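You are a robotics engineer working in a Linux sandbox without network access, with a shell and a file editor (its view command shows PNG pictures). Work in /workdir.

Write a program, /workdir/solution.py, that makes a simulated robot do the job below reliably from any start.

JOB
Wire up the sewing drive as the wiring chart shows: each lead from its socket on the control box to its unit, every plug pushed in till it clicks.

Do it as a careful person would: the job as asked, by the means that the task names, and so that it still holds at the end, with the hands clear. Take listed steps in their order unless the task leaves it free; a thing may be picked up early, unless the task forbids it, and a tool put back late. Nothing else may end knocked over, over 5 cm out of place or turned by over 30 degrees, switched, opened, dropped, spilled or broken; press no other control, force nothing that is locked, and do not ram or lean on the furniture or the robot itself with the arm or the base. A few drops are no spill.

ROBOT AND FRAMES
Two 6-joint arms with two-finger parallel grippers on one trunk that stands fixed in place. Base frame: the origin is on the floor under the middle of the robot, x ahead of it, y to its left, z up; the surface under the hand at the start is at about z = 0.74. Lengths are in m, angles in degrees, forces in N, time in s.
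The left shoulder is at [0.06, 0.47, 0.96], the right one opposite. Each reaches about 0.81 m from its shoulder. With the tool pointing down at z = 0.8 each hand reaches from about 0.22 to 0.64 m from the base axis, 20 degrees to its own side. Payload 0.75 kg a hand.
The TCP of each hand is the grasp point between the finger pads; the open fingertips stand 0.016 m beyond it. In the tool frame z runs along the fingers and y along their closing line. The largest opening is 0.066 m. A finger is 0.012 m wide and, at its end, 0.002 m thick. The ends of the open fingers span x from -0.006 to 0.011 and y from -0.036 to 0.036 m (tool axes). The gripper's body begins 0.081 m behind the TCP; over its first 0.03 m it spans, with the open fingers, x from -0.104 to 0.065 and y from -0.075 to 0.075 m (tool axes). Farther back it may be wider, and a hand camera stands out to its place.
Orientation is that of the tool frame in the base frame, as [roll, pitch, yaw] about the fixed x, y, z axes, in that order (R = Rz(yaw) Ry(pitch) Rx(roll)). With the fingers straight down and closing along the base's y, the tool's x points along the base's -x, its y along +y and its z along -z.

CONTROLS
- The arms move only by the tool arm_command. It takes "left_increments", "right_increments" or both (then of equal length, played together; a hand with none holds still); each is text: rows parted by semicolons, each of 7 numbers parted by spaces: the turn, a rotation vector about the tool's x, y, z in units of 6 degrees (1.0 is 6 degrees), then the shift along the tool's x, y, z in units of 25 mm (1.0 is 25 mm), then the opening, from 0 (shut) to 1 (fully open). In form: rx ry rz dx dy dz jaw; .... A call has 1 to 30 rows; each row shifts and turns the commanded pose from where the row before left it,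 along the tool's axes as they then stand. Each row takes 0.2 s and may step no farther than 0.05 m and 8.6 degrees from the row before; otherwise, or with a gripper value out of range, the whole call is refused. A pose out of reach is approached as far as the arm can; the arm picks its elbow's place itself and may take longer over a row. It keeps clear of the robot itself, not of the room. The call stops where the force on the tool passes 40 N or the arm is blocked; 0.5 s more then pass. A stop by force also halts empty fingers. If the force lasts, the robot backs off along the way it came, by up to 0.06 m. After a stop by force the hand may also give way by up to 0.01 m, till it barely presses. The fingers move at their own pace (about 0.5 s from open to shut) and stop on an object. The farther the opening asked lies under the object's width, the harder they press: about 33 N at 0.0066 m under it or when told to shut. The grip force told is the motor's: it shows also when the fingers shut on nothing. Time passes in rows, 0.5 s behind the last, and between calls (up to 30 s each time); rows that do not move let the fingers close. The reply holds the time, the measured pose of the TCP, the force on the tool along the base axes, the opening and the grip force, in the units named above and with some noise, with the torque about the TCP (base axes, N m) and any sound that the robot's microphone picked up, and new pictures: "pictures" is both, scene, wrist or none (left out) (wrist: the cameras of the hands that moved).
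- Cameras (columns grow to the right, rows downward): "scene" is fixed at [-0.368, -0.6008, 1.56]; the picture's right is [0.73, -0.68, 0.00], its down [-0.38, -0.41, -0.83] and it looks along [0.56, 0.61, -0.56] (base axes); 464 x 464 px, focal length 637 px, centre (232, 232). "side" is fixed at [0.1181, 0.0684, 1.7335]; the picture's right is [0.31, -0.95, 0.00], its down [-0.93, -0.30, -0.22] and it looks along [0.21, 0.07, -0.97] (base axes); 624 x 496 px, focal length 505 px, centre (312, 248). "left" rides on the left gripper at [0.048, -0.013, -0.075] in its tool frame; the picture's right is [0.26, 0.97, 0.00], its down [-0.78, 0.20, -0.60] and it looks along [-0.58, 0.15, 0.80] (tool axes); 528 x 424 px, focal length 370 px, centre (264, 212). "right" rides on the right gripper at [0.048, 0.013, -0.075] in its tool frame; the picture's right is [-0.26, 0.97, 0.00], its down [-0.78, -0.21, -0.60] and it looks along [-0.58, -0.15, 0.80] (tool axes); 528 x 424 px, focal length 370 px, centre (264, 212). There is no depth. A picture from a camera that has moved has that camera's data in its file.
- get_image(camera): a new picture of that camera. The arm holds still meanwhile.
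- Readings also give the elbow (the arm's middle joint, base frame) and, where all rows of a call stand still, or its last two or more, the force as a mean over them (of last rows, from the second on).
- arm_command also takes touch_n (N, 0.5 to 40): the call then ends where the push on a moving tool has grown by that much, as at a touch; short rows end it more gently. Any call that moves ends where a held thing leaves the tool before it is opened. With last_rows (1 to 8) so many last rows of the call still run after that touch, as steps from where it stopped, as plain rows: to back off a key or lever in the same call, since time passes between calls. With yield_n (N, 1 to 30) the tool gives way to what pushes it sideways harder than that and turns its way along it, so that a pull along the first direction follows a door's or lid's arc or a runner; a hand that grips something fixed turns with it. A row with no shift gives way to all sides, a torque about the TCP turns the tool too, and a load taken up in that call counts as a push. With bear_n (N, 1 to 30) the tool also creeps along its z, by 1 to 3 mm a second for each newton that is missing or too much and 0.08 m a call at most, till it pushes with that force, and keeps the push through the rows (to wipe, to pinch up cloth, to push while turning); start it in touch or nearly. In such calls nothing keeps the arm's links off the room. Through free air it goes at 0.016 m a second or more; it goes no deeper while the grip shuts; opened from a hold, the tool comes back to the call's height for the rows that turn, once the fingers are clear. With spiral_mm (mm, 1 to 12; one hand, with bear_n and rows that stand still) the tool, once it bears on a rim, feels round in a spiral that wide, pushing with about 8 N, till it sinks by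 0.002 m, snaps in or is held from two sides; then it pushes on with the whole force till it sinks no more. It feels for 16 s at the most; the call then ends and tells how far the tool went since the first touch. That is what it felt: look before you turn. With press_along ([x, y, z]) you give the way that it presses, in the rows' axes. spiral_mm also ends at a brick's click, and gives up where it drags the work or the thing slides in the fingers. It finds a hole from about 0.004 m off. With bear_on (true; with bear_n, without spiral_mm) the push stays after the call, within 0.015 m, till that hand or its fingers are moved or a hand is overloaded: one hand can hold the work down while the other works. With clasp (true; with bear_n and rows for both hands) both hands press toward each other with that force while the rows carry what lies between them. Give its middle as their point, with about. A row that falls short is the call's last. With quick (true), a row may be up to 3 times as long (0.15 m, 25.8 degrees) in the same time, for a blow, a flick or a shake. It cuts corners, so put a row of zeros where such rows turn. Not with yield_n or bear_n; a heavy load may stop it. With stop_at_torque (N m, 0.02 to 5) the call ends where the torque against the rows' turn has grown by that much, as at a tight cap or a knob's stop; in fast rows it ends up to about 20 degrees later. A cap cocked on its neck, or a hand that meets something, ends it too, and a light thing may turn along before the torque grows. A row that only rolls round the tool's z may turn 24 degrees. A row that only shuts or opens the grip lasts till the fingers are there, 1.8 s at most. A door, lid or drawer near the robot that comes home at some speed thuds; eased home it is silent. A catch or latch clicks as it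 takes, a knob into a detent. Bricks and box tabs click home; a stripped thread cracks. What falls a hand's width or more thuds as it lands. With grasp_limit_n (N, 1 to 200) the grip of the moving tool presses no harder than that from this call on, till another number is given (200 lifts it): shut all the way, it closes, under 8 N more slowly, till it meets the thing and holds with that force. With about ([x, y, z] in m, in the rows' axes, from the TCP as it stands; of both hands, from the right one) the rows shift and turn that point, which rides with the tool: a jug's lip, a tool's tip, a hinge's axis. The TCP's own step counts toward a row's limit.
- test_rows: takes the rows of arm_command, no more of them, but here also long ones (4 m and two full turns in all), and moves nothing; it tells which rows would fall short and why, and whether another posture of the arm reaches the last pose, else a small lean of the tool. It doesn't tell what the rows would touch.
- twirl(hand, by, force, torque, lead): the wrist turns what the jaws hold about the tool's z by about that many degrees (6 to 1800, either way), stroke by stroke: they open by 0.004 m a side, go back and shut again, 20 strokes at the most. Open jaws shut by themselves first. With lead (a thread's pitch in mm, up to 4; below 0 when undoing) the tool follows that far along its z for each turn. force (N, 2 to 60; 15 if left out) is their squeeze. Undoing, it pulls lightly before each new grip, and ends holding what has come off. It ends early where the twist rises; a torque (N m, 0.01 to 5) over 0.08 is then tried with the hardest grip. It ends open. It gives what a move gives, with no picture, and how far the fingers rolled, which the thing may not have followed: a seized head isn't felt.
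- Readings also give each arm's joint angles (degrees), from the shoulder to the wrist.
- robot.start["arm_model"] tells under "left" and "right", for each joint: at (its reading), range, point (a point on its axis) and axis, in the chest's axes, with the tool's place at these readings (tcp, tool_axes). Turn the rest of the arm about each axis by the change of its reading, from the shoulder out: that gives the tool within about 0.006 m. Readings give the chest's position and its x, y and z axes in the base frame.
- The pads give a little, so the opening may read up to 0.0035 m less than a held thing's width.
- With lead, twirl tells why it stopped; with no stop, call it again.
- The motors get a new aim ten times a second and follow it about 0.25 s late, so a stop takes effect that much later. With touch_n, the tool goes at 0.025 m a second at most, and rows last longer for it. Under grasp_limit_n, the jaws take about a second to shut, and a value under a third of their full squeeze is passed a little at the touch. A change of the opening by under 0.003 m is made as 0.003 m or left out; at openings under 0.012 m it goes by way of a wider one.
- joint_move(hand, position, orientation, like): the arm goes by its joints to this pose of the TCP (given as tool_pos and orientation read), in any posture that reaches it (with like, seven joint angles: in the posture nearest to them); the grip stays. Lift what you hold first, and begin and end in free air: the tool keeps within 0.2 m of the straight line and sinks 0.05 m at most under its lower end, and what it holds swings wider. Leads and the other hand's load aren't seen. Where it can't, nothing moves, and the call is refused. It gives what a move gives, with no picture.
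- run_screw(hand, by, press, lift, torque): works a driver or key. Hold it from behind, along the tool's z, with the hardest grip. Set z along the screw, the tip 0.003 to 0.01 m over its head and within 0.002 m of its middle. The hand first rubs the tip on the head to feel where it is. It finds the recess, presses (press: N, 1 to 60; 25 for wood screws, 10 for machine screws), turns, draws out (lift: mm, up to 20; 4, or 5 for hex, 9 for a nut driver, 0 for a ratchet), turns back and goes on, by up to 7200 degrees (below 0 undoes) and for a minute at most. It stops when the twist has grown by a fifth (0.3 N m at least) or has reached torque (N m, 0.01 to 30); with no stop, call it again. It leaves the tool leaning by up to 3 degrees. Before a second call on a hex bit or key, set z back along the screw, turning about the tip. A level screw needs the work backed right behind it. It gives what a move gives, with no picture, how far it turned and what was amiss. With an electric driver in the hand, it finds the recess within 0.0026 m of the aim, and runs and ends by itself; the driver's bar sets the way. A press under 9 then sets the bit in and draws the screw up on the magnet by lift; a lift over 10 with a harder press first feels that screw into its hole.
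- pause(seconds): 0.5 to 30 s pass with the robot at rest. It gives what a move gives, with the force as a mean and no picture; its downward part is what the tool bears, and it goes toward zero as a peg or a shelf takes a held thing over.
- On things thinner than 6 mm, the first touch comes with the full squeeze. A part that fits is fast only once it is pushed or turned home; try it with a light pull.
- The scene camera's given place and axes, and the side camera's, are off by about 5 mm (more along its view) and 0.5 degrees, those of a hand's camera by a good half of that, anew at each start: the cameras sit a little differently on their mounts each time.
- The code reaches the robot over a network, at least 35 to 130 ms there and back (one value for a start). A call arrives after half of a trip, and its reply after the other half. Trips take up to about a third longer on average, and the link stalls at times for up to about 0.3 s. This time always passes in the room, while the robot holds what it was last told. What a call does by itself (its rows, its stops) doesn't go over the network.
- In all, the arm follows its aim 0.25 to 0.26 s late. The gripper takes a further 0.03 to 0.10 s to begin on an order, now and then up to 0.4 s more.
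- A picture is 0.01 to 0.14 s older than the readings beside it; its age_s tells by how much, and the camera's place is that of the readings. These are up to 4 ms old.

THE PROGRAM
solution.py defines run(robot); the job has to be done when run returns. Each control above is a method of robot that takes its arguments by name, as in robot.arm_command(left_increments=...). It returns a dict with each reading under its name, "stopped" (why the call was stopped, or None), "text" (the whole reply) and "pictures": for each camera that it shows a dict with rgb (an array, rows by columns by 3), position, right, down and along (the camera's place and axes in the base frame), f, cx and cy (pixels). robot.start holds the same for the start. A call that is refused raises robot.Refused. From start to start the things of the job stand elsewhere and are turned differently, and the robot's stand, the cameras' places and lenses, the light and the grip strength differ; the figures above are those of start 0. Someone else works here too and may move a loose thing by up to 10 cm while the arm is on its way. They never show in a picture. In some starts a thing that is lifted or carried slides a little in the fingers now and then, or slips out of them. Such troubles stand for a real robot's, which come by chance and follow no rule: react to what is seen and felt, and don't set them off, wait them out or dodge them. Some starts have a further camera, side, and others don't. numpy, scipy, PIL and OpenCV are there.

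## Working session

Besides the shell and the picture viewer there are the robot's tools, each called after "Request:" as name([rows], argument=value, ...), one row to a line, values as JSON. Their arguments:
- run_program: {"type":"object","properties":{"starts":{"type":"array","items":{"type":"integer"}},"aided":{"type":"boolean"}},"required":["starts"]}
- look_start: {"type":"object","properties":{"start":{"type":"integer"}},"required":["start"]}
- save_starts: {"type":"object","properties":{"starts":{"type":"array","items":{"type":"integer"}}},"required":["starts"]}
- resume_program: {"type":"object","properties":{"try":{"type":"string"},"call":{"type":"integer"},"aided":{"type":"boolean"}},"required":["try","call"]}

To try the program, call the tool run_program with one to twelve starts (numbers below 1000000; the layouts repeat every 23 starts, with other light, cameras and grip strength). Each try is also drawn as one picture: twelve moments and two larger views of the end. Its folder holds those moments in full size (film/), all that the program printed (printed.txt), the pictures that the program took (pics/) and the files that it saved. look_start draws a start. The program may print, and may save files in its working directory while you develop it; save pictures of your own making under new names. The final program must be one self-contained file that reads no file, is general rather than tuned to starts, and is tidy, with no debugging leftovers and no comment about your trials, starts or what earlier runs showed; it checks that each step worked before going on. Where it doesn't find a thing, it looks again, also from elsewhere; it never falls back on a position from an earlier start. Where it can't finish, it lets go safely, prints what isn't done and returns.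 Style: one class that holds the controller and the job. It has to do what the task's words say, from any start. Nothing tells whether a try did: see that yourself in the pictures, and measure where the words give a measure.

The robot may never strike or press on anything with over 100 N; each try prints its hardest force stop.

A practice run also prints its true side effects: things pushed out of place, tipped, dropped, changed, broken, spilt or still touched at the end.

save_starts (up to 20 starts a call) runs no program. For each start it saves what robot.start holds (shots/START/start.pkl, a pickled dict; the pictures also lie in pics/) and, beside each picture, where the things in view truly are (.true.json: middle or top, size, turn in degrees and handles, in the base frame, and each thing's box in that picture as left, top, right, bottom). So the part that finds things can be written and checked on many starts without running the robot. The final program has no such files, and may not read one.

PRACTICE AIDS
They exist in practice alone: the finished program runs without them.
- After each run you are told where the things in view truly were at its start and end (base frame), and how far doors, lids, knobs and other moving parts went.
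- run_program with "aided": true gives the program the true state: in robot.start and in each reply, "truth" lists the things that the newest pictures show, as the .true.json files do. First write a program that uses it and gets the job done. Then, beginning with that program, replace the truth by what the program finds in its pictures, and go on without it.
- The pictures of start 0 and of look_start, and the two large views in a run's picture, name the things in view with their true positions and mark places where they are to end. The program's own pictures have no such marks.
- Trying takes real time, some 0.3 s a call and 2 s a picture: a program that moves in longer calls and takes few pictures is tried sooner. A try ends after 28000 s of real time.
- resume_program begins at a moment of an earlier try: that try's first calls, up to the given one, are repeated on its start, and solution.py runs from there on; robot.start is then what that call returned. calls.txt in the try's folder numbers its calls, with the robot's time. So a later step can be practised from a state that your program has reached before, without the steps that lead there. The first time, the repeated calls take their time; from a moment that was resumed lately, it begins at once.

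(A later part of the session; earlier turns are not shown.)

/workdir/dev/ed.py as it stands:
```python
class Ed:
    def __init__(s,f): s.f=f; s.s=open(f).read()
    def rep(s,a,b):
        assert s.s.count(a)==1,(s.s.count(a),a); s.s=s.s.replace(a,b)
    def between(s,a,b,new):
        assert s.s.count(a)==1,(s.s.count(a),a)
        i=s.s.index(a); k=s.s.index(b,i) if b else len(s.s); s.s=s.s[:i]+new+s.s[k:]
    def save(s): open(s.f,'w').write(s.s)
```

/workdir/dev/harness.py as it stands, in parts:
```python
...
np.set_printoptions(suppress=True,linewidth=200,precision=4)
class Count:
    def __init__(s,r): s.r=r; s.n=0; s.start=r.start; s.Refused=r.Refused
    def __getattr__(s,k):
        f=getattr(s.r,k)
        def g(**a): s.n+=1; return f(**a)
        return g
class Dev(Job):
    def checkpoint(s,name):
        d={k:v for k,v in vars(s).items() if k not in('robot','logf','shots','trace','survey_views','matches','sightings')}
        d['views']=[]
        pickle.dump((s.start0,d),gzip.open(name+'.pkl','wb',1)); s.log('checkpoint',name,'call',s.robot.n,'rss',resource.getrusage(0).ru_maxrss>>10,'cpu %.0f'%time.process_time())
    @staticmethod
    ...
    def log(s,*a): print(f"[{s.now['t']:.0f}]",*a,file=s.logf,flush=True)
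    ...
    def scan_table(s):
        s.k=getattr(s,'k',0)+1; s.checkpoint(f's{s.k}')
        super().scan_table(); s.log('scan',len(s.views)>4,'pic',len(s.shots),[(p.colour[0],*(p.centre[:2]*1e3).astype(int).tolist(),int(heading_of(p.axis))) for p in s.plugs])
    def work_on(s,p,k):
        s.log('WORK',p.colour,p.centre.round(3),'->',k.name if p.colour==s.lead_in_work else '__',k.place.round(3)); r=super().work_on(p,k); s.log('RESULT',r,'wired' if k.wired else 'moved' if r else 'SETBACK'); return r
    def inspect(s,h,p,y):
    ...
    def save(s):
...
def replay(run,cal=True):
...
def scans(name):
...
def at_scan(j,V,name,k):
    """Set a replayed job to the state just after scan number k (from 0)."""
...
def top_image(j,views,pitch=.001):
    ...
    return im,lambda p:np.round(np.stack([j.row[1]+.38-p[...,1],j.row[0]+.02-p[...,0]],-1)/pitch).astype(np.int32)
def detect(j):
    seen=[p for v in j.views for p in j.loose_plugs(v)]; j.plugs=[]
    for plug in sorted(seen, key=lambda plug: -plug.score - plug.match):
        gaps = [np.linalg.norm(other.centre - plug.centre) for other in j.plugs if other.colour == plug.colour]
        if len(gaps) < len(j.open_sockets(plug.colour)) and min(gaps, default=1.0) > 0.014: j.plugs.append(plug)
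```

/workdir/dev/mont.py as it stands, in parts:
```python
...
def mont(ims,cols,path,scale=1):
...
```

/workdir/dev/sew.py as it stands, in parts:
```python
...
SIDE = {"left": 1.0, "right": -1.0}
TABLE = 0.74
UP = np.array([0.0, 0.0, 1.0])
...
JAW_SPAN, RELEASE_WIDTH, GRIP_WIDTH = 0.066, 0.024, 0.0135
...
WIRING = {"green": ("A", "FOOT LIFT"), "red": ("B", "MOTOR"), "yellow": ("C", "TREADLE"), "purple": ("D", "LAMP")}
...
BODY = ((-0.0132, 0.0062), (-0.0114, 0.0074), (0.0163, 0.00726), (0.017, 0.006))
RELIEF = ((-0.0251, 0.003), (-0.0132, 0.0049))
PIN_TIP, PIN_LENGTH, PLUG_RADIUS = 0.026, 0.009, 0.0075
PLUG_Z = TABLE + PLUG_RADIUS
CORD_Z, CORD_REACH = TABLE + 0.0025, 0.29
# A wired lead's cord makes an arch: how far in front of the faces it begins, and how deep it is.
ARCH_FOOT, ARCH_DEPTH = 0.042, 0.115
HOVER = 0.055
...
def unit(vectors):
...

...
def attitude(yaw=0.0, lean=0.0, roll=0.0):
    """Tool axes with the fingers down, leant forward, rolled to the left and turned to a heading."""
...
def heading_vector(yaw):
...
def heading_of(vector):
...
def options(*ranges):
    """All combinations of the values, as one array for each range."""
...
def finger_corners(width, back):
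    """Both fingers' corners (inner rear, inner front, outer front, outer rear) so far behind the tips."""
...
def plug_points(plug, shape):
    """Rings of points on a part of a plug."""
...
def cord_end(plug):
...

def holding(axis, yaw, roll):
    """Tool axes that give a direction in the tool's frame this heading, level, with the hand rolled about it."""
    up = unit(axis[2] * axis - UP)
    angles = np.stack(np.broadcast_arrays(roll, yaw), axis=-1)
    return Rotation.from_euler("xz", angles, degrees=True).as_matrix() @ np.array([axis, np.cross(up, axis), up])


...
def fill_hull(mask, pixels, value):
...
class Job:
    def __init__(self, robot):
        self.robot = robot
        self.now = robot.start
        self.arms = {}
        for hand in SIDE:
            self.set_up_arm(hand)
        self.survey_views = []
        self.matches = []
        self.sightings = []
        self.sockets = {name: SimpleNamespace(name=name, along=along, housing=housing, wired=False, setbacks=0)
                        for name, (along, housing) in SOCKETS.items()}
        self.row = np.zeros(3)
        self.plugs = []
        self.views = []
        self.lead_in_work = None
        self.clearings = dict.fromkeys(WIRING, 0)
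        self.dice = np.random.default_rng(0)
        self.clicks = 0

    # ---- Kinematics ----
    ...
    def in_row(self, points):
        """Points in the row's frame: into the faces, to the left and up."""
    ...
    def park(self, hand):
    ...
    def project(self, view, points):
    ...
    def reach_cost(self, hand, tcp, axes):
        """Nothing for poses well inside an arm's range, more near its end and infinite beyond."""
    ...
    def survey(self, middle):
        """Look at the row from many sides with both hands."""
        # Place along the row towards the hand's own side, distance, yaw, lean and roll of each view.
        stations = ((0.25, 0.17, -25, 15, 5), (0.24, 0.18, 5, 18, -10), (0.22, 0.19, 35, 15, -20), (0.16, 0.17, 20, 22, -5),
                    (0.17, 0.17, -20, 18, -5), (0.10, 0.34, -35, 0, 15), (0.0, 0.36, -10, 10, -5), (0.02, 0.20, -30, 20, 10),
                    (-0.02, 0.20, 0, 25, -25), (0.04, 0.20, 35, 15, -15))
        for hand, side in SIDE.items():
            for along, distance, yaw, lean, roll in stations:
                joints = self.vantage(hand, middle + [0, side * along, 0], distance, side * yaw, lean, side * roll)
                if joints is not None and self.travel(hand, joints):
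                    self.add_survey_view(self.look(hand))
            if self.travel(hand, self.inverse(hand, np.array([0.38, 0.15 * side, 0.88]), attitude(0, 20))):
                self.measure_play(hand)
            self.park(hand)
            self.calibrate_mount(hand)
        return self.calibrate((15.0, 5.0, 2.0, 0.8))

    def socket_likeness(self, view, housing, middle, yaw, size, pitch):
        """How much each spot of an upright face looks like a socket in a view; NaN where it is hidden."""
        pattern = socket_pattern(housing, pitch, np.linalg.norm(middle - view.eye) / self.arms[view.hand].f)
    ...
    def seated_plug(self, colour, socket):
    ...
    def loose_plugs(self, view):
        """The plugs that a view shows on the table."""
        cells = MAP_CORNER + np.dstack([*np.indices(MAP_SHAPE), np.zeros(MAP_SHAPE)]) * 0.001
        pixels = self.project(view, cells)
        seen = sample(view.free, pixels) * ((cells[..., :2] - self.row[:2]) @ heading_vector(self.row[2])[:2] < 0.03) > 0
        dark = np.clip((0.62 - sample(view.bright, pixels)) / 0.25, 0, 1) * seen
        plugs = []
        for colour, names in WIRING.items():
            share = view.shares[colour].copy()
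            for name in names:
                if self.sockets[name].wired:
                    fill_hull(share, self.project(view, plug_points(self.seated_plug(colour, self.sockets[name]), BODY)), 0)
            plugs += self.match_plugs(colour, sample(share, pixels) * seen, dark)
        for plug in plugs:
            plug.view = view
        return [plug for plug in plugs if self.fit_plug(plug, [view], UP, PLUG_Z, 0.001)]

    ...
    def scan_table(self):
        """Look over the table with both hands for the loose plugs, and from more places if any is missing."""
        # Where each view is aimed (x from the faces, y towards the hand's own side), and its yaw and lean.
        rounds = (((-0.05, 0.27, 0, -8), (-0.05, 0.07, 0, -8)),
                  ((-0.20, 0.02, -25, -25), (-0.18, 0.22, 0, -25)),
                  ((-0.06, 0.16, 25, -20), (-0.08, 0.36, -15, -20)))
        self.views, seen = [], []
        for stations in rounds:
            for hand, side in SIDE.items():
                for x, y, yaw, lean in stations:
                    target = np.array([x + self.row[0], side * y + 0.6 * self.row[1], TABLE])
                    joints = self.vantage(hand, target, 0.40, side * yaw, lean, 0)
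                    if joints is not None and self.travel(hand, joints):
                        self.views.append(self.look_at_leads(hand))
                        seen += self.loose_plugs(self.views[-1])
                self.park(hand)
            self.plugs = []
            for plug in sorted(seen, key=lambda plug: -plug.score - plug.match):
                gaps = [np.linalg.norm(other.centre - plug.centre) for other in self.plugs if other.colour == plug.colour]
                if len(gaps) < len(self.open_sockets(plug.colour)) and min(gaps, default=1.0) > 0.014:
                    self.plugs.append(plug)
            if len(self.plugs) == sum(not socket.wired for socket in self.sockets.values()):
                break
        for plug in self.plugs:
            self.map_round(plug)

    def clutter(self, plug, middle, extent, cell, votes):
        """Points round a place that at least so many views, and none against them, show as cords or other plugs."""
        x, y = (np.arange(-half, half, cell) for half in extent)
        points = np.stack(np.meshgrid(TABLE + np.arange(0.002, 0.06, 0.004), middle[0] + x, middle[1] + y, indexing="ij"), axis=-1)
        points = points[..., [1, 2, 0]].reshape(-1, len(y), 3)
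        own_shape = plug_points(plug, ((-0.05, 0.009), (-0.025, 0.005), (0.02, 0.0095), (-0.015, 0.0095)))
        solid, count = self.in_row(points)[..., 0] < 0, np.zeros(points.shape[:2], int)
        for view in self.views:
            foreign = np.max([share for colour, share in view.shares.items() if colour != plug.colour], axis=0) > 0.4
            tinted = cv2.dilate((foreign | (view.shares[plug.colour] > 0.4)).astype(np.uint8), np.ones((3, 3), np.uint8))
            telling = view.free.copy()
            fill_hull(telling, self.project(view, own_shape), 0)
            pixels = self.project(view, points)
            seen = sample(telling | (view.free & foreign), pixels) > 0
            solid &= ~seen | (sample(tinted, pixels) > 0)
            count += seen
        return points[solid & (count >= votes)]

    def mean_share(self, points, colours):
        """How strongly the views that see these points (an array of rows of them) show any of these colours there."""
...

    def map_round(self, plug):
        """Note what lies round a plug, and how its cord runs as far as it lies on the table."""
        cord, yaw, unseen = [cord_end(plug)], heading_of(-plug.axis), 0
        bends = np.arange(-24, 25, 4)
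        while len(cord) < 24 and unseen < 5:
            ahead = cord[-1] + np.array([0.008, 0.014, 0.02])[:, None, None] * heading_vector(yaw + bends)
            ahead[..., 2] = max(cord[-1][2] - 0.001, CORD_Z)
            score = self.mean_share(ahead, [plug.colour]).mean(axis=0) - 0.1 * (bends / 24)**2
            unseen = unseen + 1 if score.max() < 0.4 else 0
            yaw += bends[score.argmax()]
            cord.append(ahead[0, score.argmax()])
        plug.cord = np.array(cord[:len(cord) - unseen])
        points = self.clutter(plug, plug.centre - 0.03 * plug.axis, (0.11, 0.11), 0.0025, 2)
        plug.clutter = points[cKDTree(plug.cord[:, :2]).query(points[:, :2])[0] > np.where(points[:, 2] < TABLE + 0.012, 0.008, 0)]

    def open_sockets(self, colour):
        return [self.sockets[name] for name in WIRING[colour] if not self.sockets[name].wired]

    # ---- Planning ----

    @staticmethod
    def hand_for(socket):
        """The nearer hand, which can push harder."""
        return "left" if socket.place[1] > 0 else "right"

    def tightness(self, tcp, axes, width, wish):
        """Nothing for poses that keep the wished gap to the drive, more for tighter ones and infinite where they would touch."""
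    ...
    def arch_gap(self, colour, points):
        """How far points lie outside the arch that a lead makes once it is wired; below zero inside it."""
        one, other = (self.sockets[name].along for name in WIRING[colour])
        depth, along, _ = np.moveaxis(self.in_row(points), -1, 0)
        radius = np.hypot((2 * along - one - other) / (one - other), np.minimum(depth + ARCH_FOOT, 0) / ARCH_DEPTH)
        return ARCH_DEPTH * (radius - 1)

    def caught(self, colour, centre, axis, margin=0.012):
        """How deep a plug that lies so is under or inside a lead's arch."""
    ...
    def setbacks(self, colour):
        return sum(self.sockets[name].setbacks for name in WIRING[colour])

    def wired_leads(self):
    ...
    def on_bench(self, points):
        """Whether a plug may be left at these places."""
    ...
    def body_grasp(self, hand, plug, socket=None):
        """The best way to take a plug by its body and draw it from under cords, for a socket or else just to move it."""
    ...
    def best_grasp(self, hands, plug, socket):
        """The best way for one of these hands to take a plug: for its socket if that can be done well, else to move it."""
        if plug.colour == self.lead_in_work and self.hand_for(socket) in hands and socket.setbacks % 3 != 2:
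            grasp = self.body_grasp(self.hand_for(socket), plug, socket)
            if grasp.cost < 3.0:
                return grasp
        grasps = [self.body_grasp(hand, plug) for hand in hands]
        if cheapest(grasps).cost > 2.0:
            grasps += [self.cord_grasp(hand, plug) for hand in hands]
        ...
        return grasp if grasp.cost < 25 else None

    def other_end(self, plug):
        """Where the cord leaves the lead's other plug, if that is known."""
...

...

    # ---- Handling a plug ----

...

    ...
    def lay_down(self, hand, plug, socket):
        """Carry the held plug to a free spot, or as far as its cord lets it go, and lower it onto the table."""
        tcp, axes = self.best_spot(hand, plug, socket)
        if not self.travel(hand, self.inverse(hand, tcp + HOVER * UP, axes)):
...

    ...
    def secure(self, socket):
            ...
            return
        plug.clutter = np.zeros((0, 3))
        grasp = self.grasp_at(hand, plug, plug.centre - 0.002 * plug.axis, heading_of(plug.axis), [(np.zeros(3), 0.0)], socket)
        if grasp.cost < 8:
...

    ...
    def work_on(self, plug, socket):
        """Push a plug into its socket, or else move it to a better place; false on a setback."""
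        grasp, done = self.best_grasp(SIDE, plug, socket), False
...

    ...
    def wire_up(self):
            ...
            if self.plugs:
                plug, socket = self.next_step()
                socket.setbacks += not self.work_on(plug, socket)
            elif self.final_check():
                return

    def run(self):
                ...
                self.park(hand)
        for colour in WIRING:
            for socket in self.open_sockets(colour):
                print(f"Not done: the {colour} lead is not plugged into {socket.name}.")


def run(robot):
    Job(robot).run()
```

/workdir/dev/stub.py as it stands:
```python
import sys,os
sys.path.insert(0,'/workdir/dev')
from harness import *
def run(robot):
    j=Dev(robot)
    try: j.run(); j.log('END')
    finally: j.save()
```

View /workdir/v/a.png

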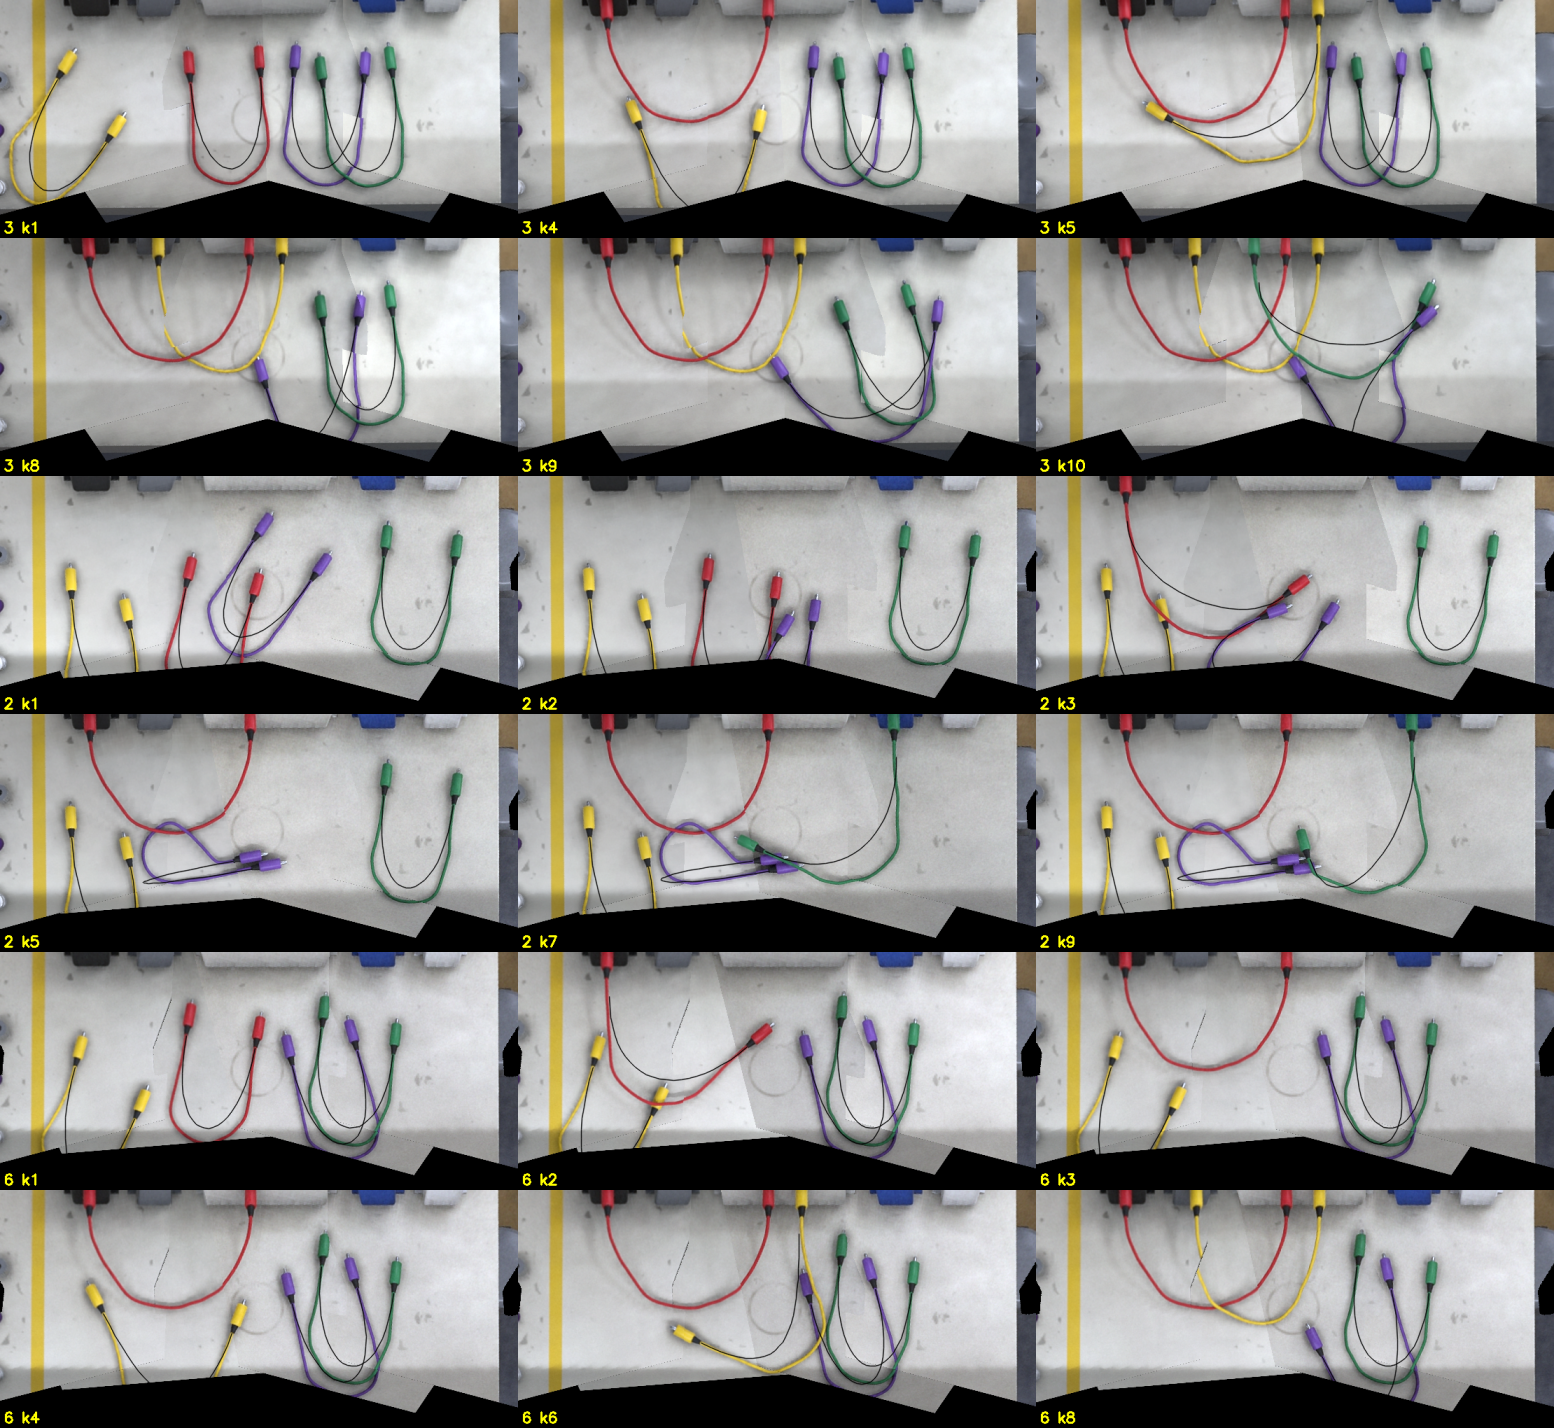

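```bash
cd /workdir/dev; cat > e1.py <<'E'
from ed import Ed
e=Ed('sew.py')
e.rep("CORD_Z, CORD_REACH = TABLE + 0.0025, 0.29\n","CORD_Z, CORD_LENGTH = TABLE + 0.0025, 0.33\n")
e.rep('''def holding(axis, yaw, roll):''','''def course_between(one, other):
    """The line from pin to pin that a stiff cord takes between two plugs; the first may be many."""
    share = np.linspace(0, 1, 13)[:, None]
    weights = (1 - share)**3, 3 * share * (1 - share)**2, 3 * share**2 * (1 - share), share**3
    start, end, axis = cord_end(one)[..., None, :], cord_end(other), one.axis[..., None, :]
    swing = np.full(start.shape[:-1] + (1,), 0.15)
    for step in 0.07 / 2**np.arange(5):
        knots = start, start - swing * axis, end - swing * other.axis, end
        cord = sum(weight * knot for weight, knot in zip(weights, knots))
        length = np.linalg.norm(np.diff(cord, axis=-2), axis=-1).sum(axis=-1)
        swing = swing + step * np.sign(CORD_LENGTH - length)[..., None, None]
    tips = one.centre[..., None, :] + PIN_TIP * axis, np.broadcast_to(other.centre + PIN_TIP * other.axis, start.shape)
    return np.concatenate([tips[0], cord, tips[1]], axis=-2)


def crossings(lines, other):
    """How often each piece of these lines crosses another line, seen from above."""
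    one, other = lines[..., :2] @ [[1], [1j]], other[:, :2] @ [1, 1j]
    beside_one = (np.conj(np.diff(one, axis=-2)) * (other - one[..., :-1, :])).imag > 0
    beside_other = (np.conj(np.diff(other)) * (one - other[:-1])).imag > 0
    return (np.diff(beside_one, axis=-1) & np.diff(beside_other, axis=-2)).sum(axis=-1)


def holding(axis, yaw, roll):''')
e.rep('''wired=False, setbacks=0)
''','''wired=False,
                                              setbacks=0, misses=0, moves=0)
''')
e.rep('''        self.views = []
        self.lead_in_work = None
        self.clearings = dict.fromkeys(WIRING, 0)
''','''        self.views = []
        self.courses = {}
        self.pinned_by = {}
        self.lead_in_work = None
        self.clearings = dict.fromkeys(WIRING, 0)
''')
e.rep('''        """Look over the table with both hands for the loose plugs, and from more places if any is missing."""''',
'''        """Look over the table with both hands, and from more places if a plug is missing or two leads cross."""''')
e.rep('''        for stations in rounds:
''','''        for count, stations in enumerate(rounds):
''')
e.between('''            self.plugs = []
            for plug in sorted(seen''','''    def clutter(self''','''            self.sort_out(seen)
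            missing = len(self.plugs) < sum(not socket.wired for socket in self.sockets.values())
            if not missing and (count or not any(self.pinned_by.values())):
                break
        for plug in self.plugs:
            self.map_round(plug)

    def sort_out(self, seen):
        """Keep the best sighting of each loose plug, and work out how the leads run and which pins which down."""
        self.plugs = []
        for plug in sorted(seen, key=lambda plug: -plug.score - plug.match):
            gaps = [np.linalg.norm(other.centre - plug.centre) for other in self.plugs_of(plug.colour)]
            if len(gaps) < len(self.open_sockets(plug.colour)) and min(gaps, default=1.0) > 0.014:
                self.plugs.append(plug)
                self.trace_cord(plug)
        self.courses = {colour: self.course_of(colour) for colour in WIRING if self.plugs_of(colour)}
        self.pinned_by = {colour: [] for colour in WIRING}
        for one, other in combinations(self.courses, 2):
            counts = crossings(self.courses[one], self.courses[other])
            # An even number of crossings only means that two bends overlap, and those slide apart.
            if counts.sum() % 2:
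                places = (self.courses[one][:-1] + self.courses[one][1:])[counts > 0] / 2
                upper, lower = sorted((one, other), key=lambda colour: self.cover(colour, {one, other} - {colour}, places))
                self.pinned_by[lower].append(upper)

    def trace_cord(self, plug):
        """Follow a plug's cord as far as it lies on the table."""
        cord, yaw, unseen = [cord_end(plug)], heading_of(-plug.axis), 0
        bends = np.arange(-24, 25, 4)
        while len(cord) < CORD_LENGTH / 0.008 and unseen < 5:
            ahead = cord[-1] + np.array([0.008, 0.014, 0.02])[:, None, None] * heading_vector(yaw + bends)
            ahead[..., 2] = max(cord[-1][2] - 0.001, CORD_Z)
            score = self.mean_share(ahead, [plug.colour]).mean(axis=0) - 0.1 * (bends / 24)**2
            unseen = unseen + 1 if score.max() < 0.4 else 0
            yaw += bends[score.argmax()]
            cord.append(ahead[0, score.argmax()])
        plug.cord = np.array(cord[:len(cord) - unseen])

    def course_of(self, colour):
        """The line along which a lead that isn't wired yet runs from pin to pin, as far as it is known."""
        halves = [np.vstack([plug.centre + PIN_TIP * plug.axis, plug.cord]) for plug in self.plugs_of(colour)]
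        halves += [socket.place - np.outer([0.0, 0.09], heading_vector(self.row[2]))
                   for socket in self.sockets_of(colour) if socket.wired]
        if len(halves) == 1:
            return halves[0]
        whole = int(CORD_LENGTH / 0.008)
        one, other = (half[:max(whole // 2, whole - len(rest))] for half, rest in zip(halves, halves[::-1]))
        return np.vstack([one, other[::-1]])

    def cover(self, colour, others, places):
        """How clearly other leads' colours hide this lead near the places where they cross it."""
        hidden = [-1.0]
        for plug in self.plugs_of(colour):
            line = np.vstack([plug.centre + BODY[-1][0] * plug.axis, plug.cord])
            points = np.linspace(line[:-1], line[1:], 12)
            own = self.mean_share(points, [colour])
            own[:, 0] = 1.0
            hidden.extend((self.mean_share(points, others) - own)[cKDTree(places).query(points)[0] < 0.03])
        return max(hidden)

''')
e.between('''    def map_round(self, plug):''','''    # ---- Planning ----''','''    def map_round(self, plug):
        """Note what lies round a plug, but for its own cord."""
        self.trace_cord(plug)
        points = self.clutter(plug, plug.centre - 0.03 * plug.axis, (0.11, 0.11), 0.0025, 2)
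        gaps = cKDTree(plug.cord[:22, :2]).query(points[:, :2])[0]
        plug.clutter = points[(gaps > 0.008) | (points[:, 2] > TABLE + 0.012)]

    def plugs_of(self, colour):
        return [plug for plug in self.plugs if plug.colour == colour]

    def sockets_of(self, colour):
        return [self.sockets[name] for name in WIRING[colour]]

    def open_sockets(self, colour):
        return [socket for socket in self.sockets_of(colour) if not socket.wired]

''')
e.rep('''        for colour, names in WIRING.items():
            share = view.shares[colour].copy()
            for name in names:
                if self.sockets[name].wired:
                    fill_hull(share, self.project(view, plug_points(self.seated_plug(colour, self.sockets[name]), BODY)), 0)
''','''        for colour in WIRING:
            share = view.shares[colour].copy()
            for socket in self.sockets_of(colour):
                if socket.wired:
                    fill_hull(share, self.project(view, plug_points(self.seated_plug(colour, socket), BODY)), 0)
''')
e.rep("one, other = (self.sockets[name].along for name in WIRING[colour])","one, other = (socket.along for socket in self.sockets_of(colour))")
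e.rep("return sum(self.sockets[name].setbacks for name in WIRING[colour])","return sum(socket.setbacks for socket in self.sockets_of(colour))")
e.rep('''        if plug.colour == self.lead_in_work and self.hand_for(socket) in hands and socket.setbacks % 3 != 2:
            grasp = self.body_grasp(self.hand_for(socket), plug, socket)
            if grasp.cost < 3.0:
''','''        if plug.due and self.hand_for(socket) in hands and socket.misses < 2:
            grasp = self.body_grasp(self.hand_for(socket), plug, socket)
            if grasp.cost < 3.0 + min(socket.moves, 4):
''')
e.between('''    def other_end(self, plug):''','''    # ---- Handling a plug ----''','''    def mate_of(self, plug):
        """The lead's other plug, if its place is known."""
        mates = [self.seated_plug(plug.colour, socket) for socket in self.sockets_of(plug.colour) if socket.wired]
        return next((mate for mate in mates + self.plugs_of(plug.colour) if mate is not plug), None)

    def foreign_cords(self, colour):
        """Places (x, y) on the table over which the other leads run."""
        places = [[9.0, 9.0, 0.0]]
        for plug in self.plugs:
            if plug.colour != colour:
                places += [*plug.cord, *(plug.centre + np.arange(-0.02, 0.03, 0.01)[:, None] * plug.axis)]
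        spots = options(self.row[0] - np.arange(0.0, 0.3, 0.003), self.row[1] + np.arange(-0.31, 0.31, 0.003), [CORD_Z]).T
        others = self.mean_share(spots.reshape(100, -1, 3), set(WIRING) - {colour}).ravel()
        return np.vstack([places, spots[others > 0.4]])[:, :2]

    def cord_cost(self, plug, socket, spots, ahead):
        """What speaks against the way that a plug's cord would run from each of these spots."""
        mate = self.mate_of(plug)
        if mate is None:
            return 0.0
        laid = SimpleNamespace(centre=spots, axis=ahead)
        span, courses = cord_end(laid) - cord_end(mate), course_between(laid, mate)
        give = 0.025 if len(self.open_sockets(plug.colour)) == 1 else 0.1
        cost = (np.maximum(np.linalg.norm(span, axis=1) - 0.73 * CORD_LENGTH, 0) / give)**2
        # The plug stays on its own side of its mate, and points away from it rather than at it.
        side = np.sign(2 * socket.along - sum(other.along for other in self.sockets_of(plug.colour)))
        cost += (np.maximum(0.09 - side * span[:, 1], 0) / 0.05)**2 - 0.3 * (unit(span) * ahead).sum(axis=1)
        # The cord stays on the bench, and neither pins another lead down nor covers its plugs.
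        cost += (np.maximum(np.abs(self.in_row(courses)[..., 1]).max(axis=1) - 0.33, 0) / 0.03)**2
        for colour in set(self.courses) - {plug.colour}:
            cost += (1 if plug.due else 4) * (crossings(courses, self.courses[colour]).sum(axis=1) % 2)
            gaps = cKDTree([other.centre for other in self.plugs_of(colour)]).query(courses)[0].min(axis=1)
            cost += (np.maximum(0.04 - gaps, 0) / 0.025)**2
        return cost

    def best_spot(self, hand, held, plug, socket):
        """Where to lay the held plug: clear of cords and arches and, if it is due, handy for its socket."""
        x, y, yaw, roll = options(self.row[0] - np.arange(0.09, 0.27, 0.015), self.row[1] + np.arange(-0.28, 0.29, 0.02),
                                  (0, 20, -20, 40, -40, 65, -65, 100, -100, 140, -140, 180), (-16, 0, 16))
        # A plug that hangs askew in the fingers is put down askew.
        lean = np.clip(np.arcsin(held.axis[2]), -0.4, 0.6)
        axes = holding(np.cos(lean) * unit(held.axis * [1, 1, 0]) + np.sin(lean) * UP, yaw, roll)
        spots, ahead = np.c_[x, y, np.full(len(x), PLUG_Z)], heading_vector(yaw)
        tcp = spots - axes @ held.centre
        outline = np.vstack([finger_corners(RELEASE_WIDTH, 0.0).reshape(-1, 3), plug_points(held, RELIEF + BODY + ((PIN_TIP, 0.0025),))])
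        tcp[:, 2] = TABLE + 0.0007 - (axes[:, 2] @ outline.T).min(axis=1)
        cost = self.reach_cost(hand, tcp, axes) + self.reach_cost(hand, tcp + HOVER * UP, axes) + 0.3 * (roll / 16)**2
        cost += np.where(self.on_bench(spots), 0, np.inf) + (np.maximum(0.285 - x, 0) / 0.02)**2
        cost += 0.3 * (yaw / 50)**2 + 0.1 * (self.setbacks(plug.colour) + socket.moves) * self.dice.random(len(x))
        gaps = cKDTree(self.foreign_cords(plug.colour)).query((spots + 0.005 * ahead)[:, :2])[0]
        cost += (np.maximum(0.035 - gaps, 0) / 0.022)**2
        for colour in set(WIRING) - {plug.colour}:
            depth = self.caught(colour, spots, ahead, 0.035)
            cost += (depth / 0.01)**2 if colour in (self.lead_in_work, *self.wired_leads()) else np.minimum(depth / 0.03, 0.7)
        if plug.due:
            taker = self.hand_for(socket)
            cost += sum(np.minimum(self.reach_cost(taker, spots + [0, -SIDE[taker] * rolled, 0.012], attitude(yaw, 22)), 1.5)
                        for rolled in (0.0, 0.025, 0.05))
            cost += np.linalg.norm(spots - plug.centre, axis=1) + 2 * np.linalg.norm(spots - socket.place, axis=1)
        else:
            cost += np.linalg.norm((spots - plug.centre - plug.aside) * [5, 14, 0], axis=1) - 0.5 * ahead @ plug.axis
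        best = np.argsort(cost)[:3000]
        cost[best] += self.cord_cost(plug, socket, spots[best], ahead[best])
        best = best[np.argsort(cost[best])[:300]]
        best = best[np.argmin(cost[best] + self.tightness(tcp[best], axes[best], RELEASE_WIDTH, 0.008))]
        return tcp[best], axes[best]

    def pairs_of(self, colour):
        """A lead's loose plugs from right to left, each with the socket on its side, so that the cord won't cross itself."""
        plugs = sorted(self.plugs_of(colour), key=lambda plug: cord_end(plug)[1])
        sockets = sorted(self.open_sockets(colour), key=lambda socket: socket.along)
        if len(plugs) == 1:
            sockets.sort(key=lambda socket: np.linalg.norm(socket.place - plugs[0].centre))
        return list(zip(plugs, sockets))

    def in_the_way(self, colour):
        """The other leads' loose plugs, each with its socket, that this lead's arch would catch."""
        return [(plug, socket) for other in WIRING if other != colour for plug, socket in self.pairs_of(other)
                if self.caught(colour, plug.centre, plug.axis) > 0]

    def choose_lead(self):
        """The lead to wire next, so that as little as may be has to be moved out of the way."""
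        blockers = {colour: self.in_the_way(colour) for colour in self.courses}

        def trouble(order):
            cleared, freed = set(), set()
            for place, colour in enumerate(order):
                left = [(plug, socket) for plug, socket in blockers[colour] if plug.colour in order[place:]]
                cleared |= {socket.name for _, socket in left}
                freed |= {(lower, upper) for lower in [colour] + [plug.colour for plug, _ in left]
                          for upper in self.pinned_by[lower] if upper in order[place:]}
            first, to_wire = order[0], len(self.open_sockets(order[0]))
            ready = not blockers[first] and not self.pinned_by[first]
            unseen = to_wire - len(self.plugs_of(first))
            return (len(cleared) + 1.5 * len(freed) + 0.1 * len(blockers[first]) + 2 * self.setbacks(first) + 5 * unseen
                    - 0.6 * (first == self.lead_in_work) - ready * (2 * (first == self.lead_in_work) + 5 * (to_wire == 1)))

        return min(permutations(self.courses), key=trouble)[0]

    @staticmethod
    def step(plug, socket, due, aside=0.0):
        """A plug with its socket, noted as due to go in now, or else as to be laid down best so far to the left."""
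        plug.due, plug.aside = due, np.array([0.0, aside, 0.0])
        return plug, socket

    def freeing_step(self, lower):
        """The step that gets the uppermost of the leads that pin this one down off the lead below it."""
        upper = self.pinned_by[lower][0]
        for _ in WIRING:
            if self.pinned_by[upper]:
                lower, upper = upper, self.pinned_by[upper][0]
        pairs = self.pairs_of(upper)
        if len(pairs) == 1:
            return self.step(*pairs[0], False)
        side = np.sign(self.courses[upper][:, 1].mean() - self.courses[lower][:, 1].mean())
        inner, (plug, socket) = pairs if side > 0 else pairs[::-1]
        # The inner plug has to go between the lower lead and its mate, which may first have to make room.
        room = side * plug.centre[1] - (side * self.courses[lower][:, 1]).max()
        if room > 0.10:
            return self.step(*inner, False)
        if side * (socket.place[1] - plug.centre[1]) > 0.02:
            return self.step(plug, socket, True)
        if side * self.in_row(plug.centre)[1] > 0.26:
            return self.step(*inner, False)
        return self.step(plug, socket, False, side * (0.14 - room))

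    def wiring_step(self, colour):
        """The lead's plug to go in next: the one that is easier to take and needn't pass its mate."""
        pairs, costs = self.pairs_of(colour), []
        if len(pairs) == 1:
            return self.step(*pairs[0], True)
        for (plug, socket), (mate, _), side in zip(pairs, pairs[::-1], (-1, 1)):
            room = side * (socket.place[1] - mate.centre[1])
            costs.append(min(self.body_grasp(self.hand_for(socket), plug, socket).cost, 3.0) + (max(0.17 - room, 0) / 0.04)**2
                         + socket.setbacks**2)
        return self.step(*pairs[np.argmin(costs)], True)

    def next_step(self):
        """The plug to take next, and its socket.

        An arch is never closed over another lead's plug, and a lead that is pinned down is never carried,
        as either would link two leads for good.
        """
        self.lead_in_work = colour = self.choose_lead()
        blockers = self.in_the_way(colour)
        if self.clearings[colour] >= 8 or not blockers and not self.pinned_by[colour]:
            return self.wiring_step(colour)
        self.clearings[colour] += 1
        free = [(plug, socket) for plug, socket in blockers if not self.pinned_by[plug.colour]]
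        pinning = [lower for lower, uppers in self.pinned_by.items() if set(uppers) & {plug.colour for plug, _ in free}]
        if pinning:
            return self.freeing_step(pinning[0])
        if free:
            return self.step(*min(free, key=lambda pair: pair[1].setbacks - self.caught(colour, pair[0].centre, pair[0].axis)), False)
        return self.freeing_step(colour if self.pinned_by[colour] else blockers[0][0].colour)

''')
e.rep("tcp, axes = self.best_spot(hand, plug, socket)","tcp, axes = self.best_spot(hand, self.arms[hand].held, plug, socket)")
e.rep('''        plug.clutter = np.zeros((0, 3))
''','''        plug.clutter, plug.due = np.zeros((0, 3)), True
''')
e.rep('''        """Push a plug into its socket, or else move it to a better place; false on a setback."""''','''        """Push a plug into its socket, or else move it to a better place."""''')
e.rep('''        self.park(hand)
        return done or socket.wired
''','''        self.park(hand)
        if done or socket.wired:
            socket.misses, socket.moves = 0, socket.moves + plug.due
        else:
            socket.misses, socket.setbacks = socket.misses + 1, socket.setbacks + 1
''')
e.rep('''                plug, socket = self.next_step()
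                socket.setbacks += not self.work_on(plug, socket)
''','''                self.work_on(*self.next_step())
''')
e.save()
e=Ed('harness.py')
e.rep('''s.log('WORK',p.colour,p.centre.round(3),'->',k.name if p.colour==s.lead_in_work else '__',k.place.round(3)); r=super().work_on(p,k); s.log('RESULT',r,'wired' if k.wired else 'moved' if r else 'SETBACK'); return r''',
'''s.log('WORK',p.colour,p.centre.round(3),'->',k.name if p.due else '__',k.place.round(3),'for',s.lead_in_work,{a[0]:[c[0] for c in b] for a,b in s.pinned_by.items() if b},'aside %.2f'%p.aside[1]); n=k.setbacks; super().work_on(p,k); r=k.setbacks==n; s.log('RESULT',r,'wired' if k.wired else 'moved' if r else 'SETBACK')''')
e.rep('''s.k=getattr(s,'k',0)+1; s.checkpoint(f's{s.k}')
''','''s.k=getattr(s,'k',0)+1; s.checkpoint(f's{s.k}')
        if s.k>ROUNDS: raise GiveUp
''')
e.rep("class Count:","ROUNDS=22\nclass GiveUp(Exception): pass\nclass Count:")
e.rep("'cpu %.0f'%time.process_time())","'cpu %.0f'%time.process_time(),time.strftime('%H:%M:%S'))")
e.between("def detect(j):",None,'''def detect(j): j.sort_out([p for v in j.views for p in j.loose_plugs(v)])
''')
e.save()
e=Ed('stub.py')
e.rep("    finally: j.save()","    except GiveUp: print('GAVE UP')\n    finally: j.save()")
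e.save()
E
python3 e1.py; cat > plan.py <<'E'
# plan.py cols run:k,k ... : what the planner would do at these scans
from harness import *; from mont import *
ims=[]; COL=dict(red=(120,0,0),green=(0,70,0),yellow=(110,90,0),purple=(60,0,110))
for a in sys.argv[2:]:
    run,ks=a.split(':'); name=run.replace('s','_start'); j,V=replay(name)
    for k in eval('['+ks+']'):
        if k>=len(scans(name)): continue
        t=at_scan(j,V,name,k); detect(j); im,P=top_image(j,j.views); j.lead_in_work=None; j.clearings=dict.fromkeys(WIRING,0); txt=''
        for c,l in j.courses.items(): cv2.polylines(im,[P(l)],False,COL[c],1,cv2.LINE_AA)
        if j.plugs:
            for p in j.plugs: j.map_round(p)
            p,s=j.next_step(); g=j.best_grasp(SIDE,p,s); cv2.circle(im,tuple(P(p.centre).tolist()),22,(0,0,255),2)
            txt=f"{j.lead_in_work[0]}: {s.name[:2] if p.due else 'park'} "+' '.join(u[0]+'>'+a[0] for a,b in j.pinned_by.items() for u in b)
            if g is None: txt+=' NOGRASP'
            else:
                txt+=f" {g.hand[0]} {'direct' if g.socket else 'body' if g.by_body else 'cord'} {g.cost:.1f}"
                if g.by_body and not g.socket:
                    H=NS(centre=(p.centre-g.tcp)@g.axes,axis=p.axis@g.axes); tcp,A=j.best_spot(g.hand,H,p,s); L=NS(centre=tcp+A@H.centre,axis=A@H.axis); m=j.mate_of(p)
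                    cv2.line(im,*map(tuple,P(L.centre+np.outer([-.013,.017],L.axis)).tolist()),(0,0,255),8)
                    if m: cv2.polylines(im,[P(course_between(L,m))],False,(0,0,255),1,cv2.LINE_AA)
        cv2.putText(im,f'{run} k{k} '+txt,(5,332),0,.7,(255,0,255),2); ims.append(im)
    del V,j
c=int(sys.argv[1]); mont(ims,c,'/workdir/v/a.png',min(1,1560/740/c))
E
time python3 plan.py 3 027s1:0,1 028s2:0,1 028s3:0,7,8 027s4:0,1 028s5:0,1 028s6:0,7,8 028s7:0,1 028s8:0,1
```

```text
real	0m32.882s
user	0m32.735s
sys	0m2.460s
```

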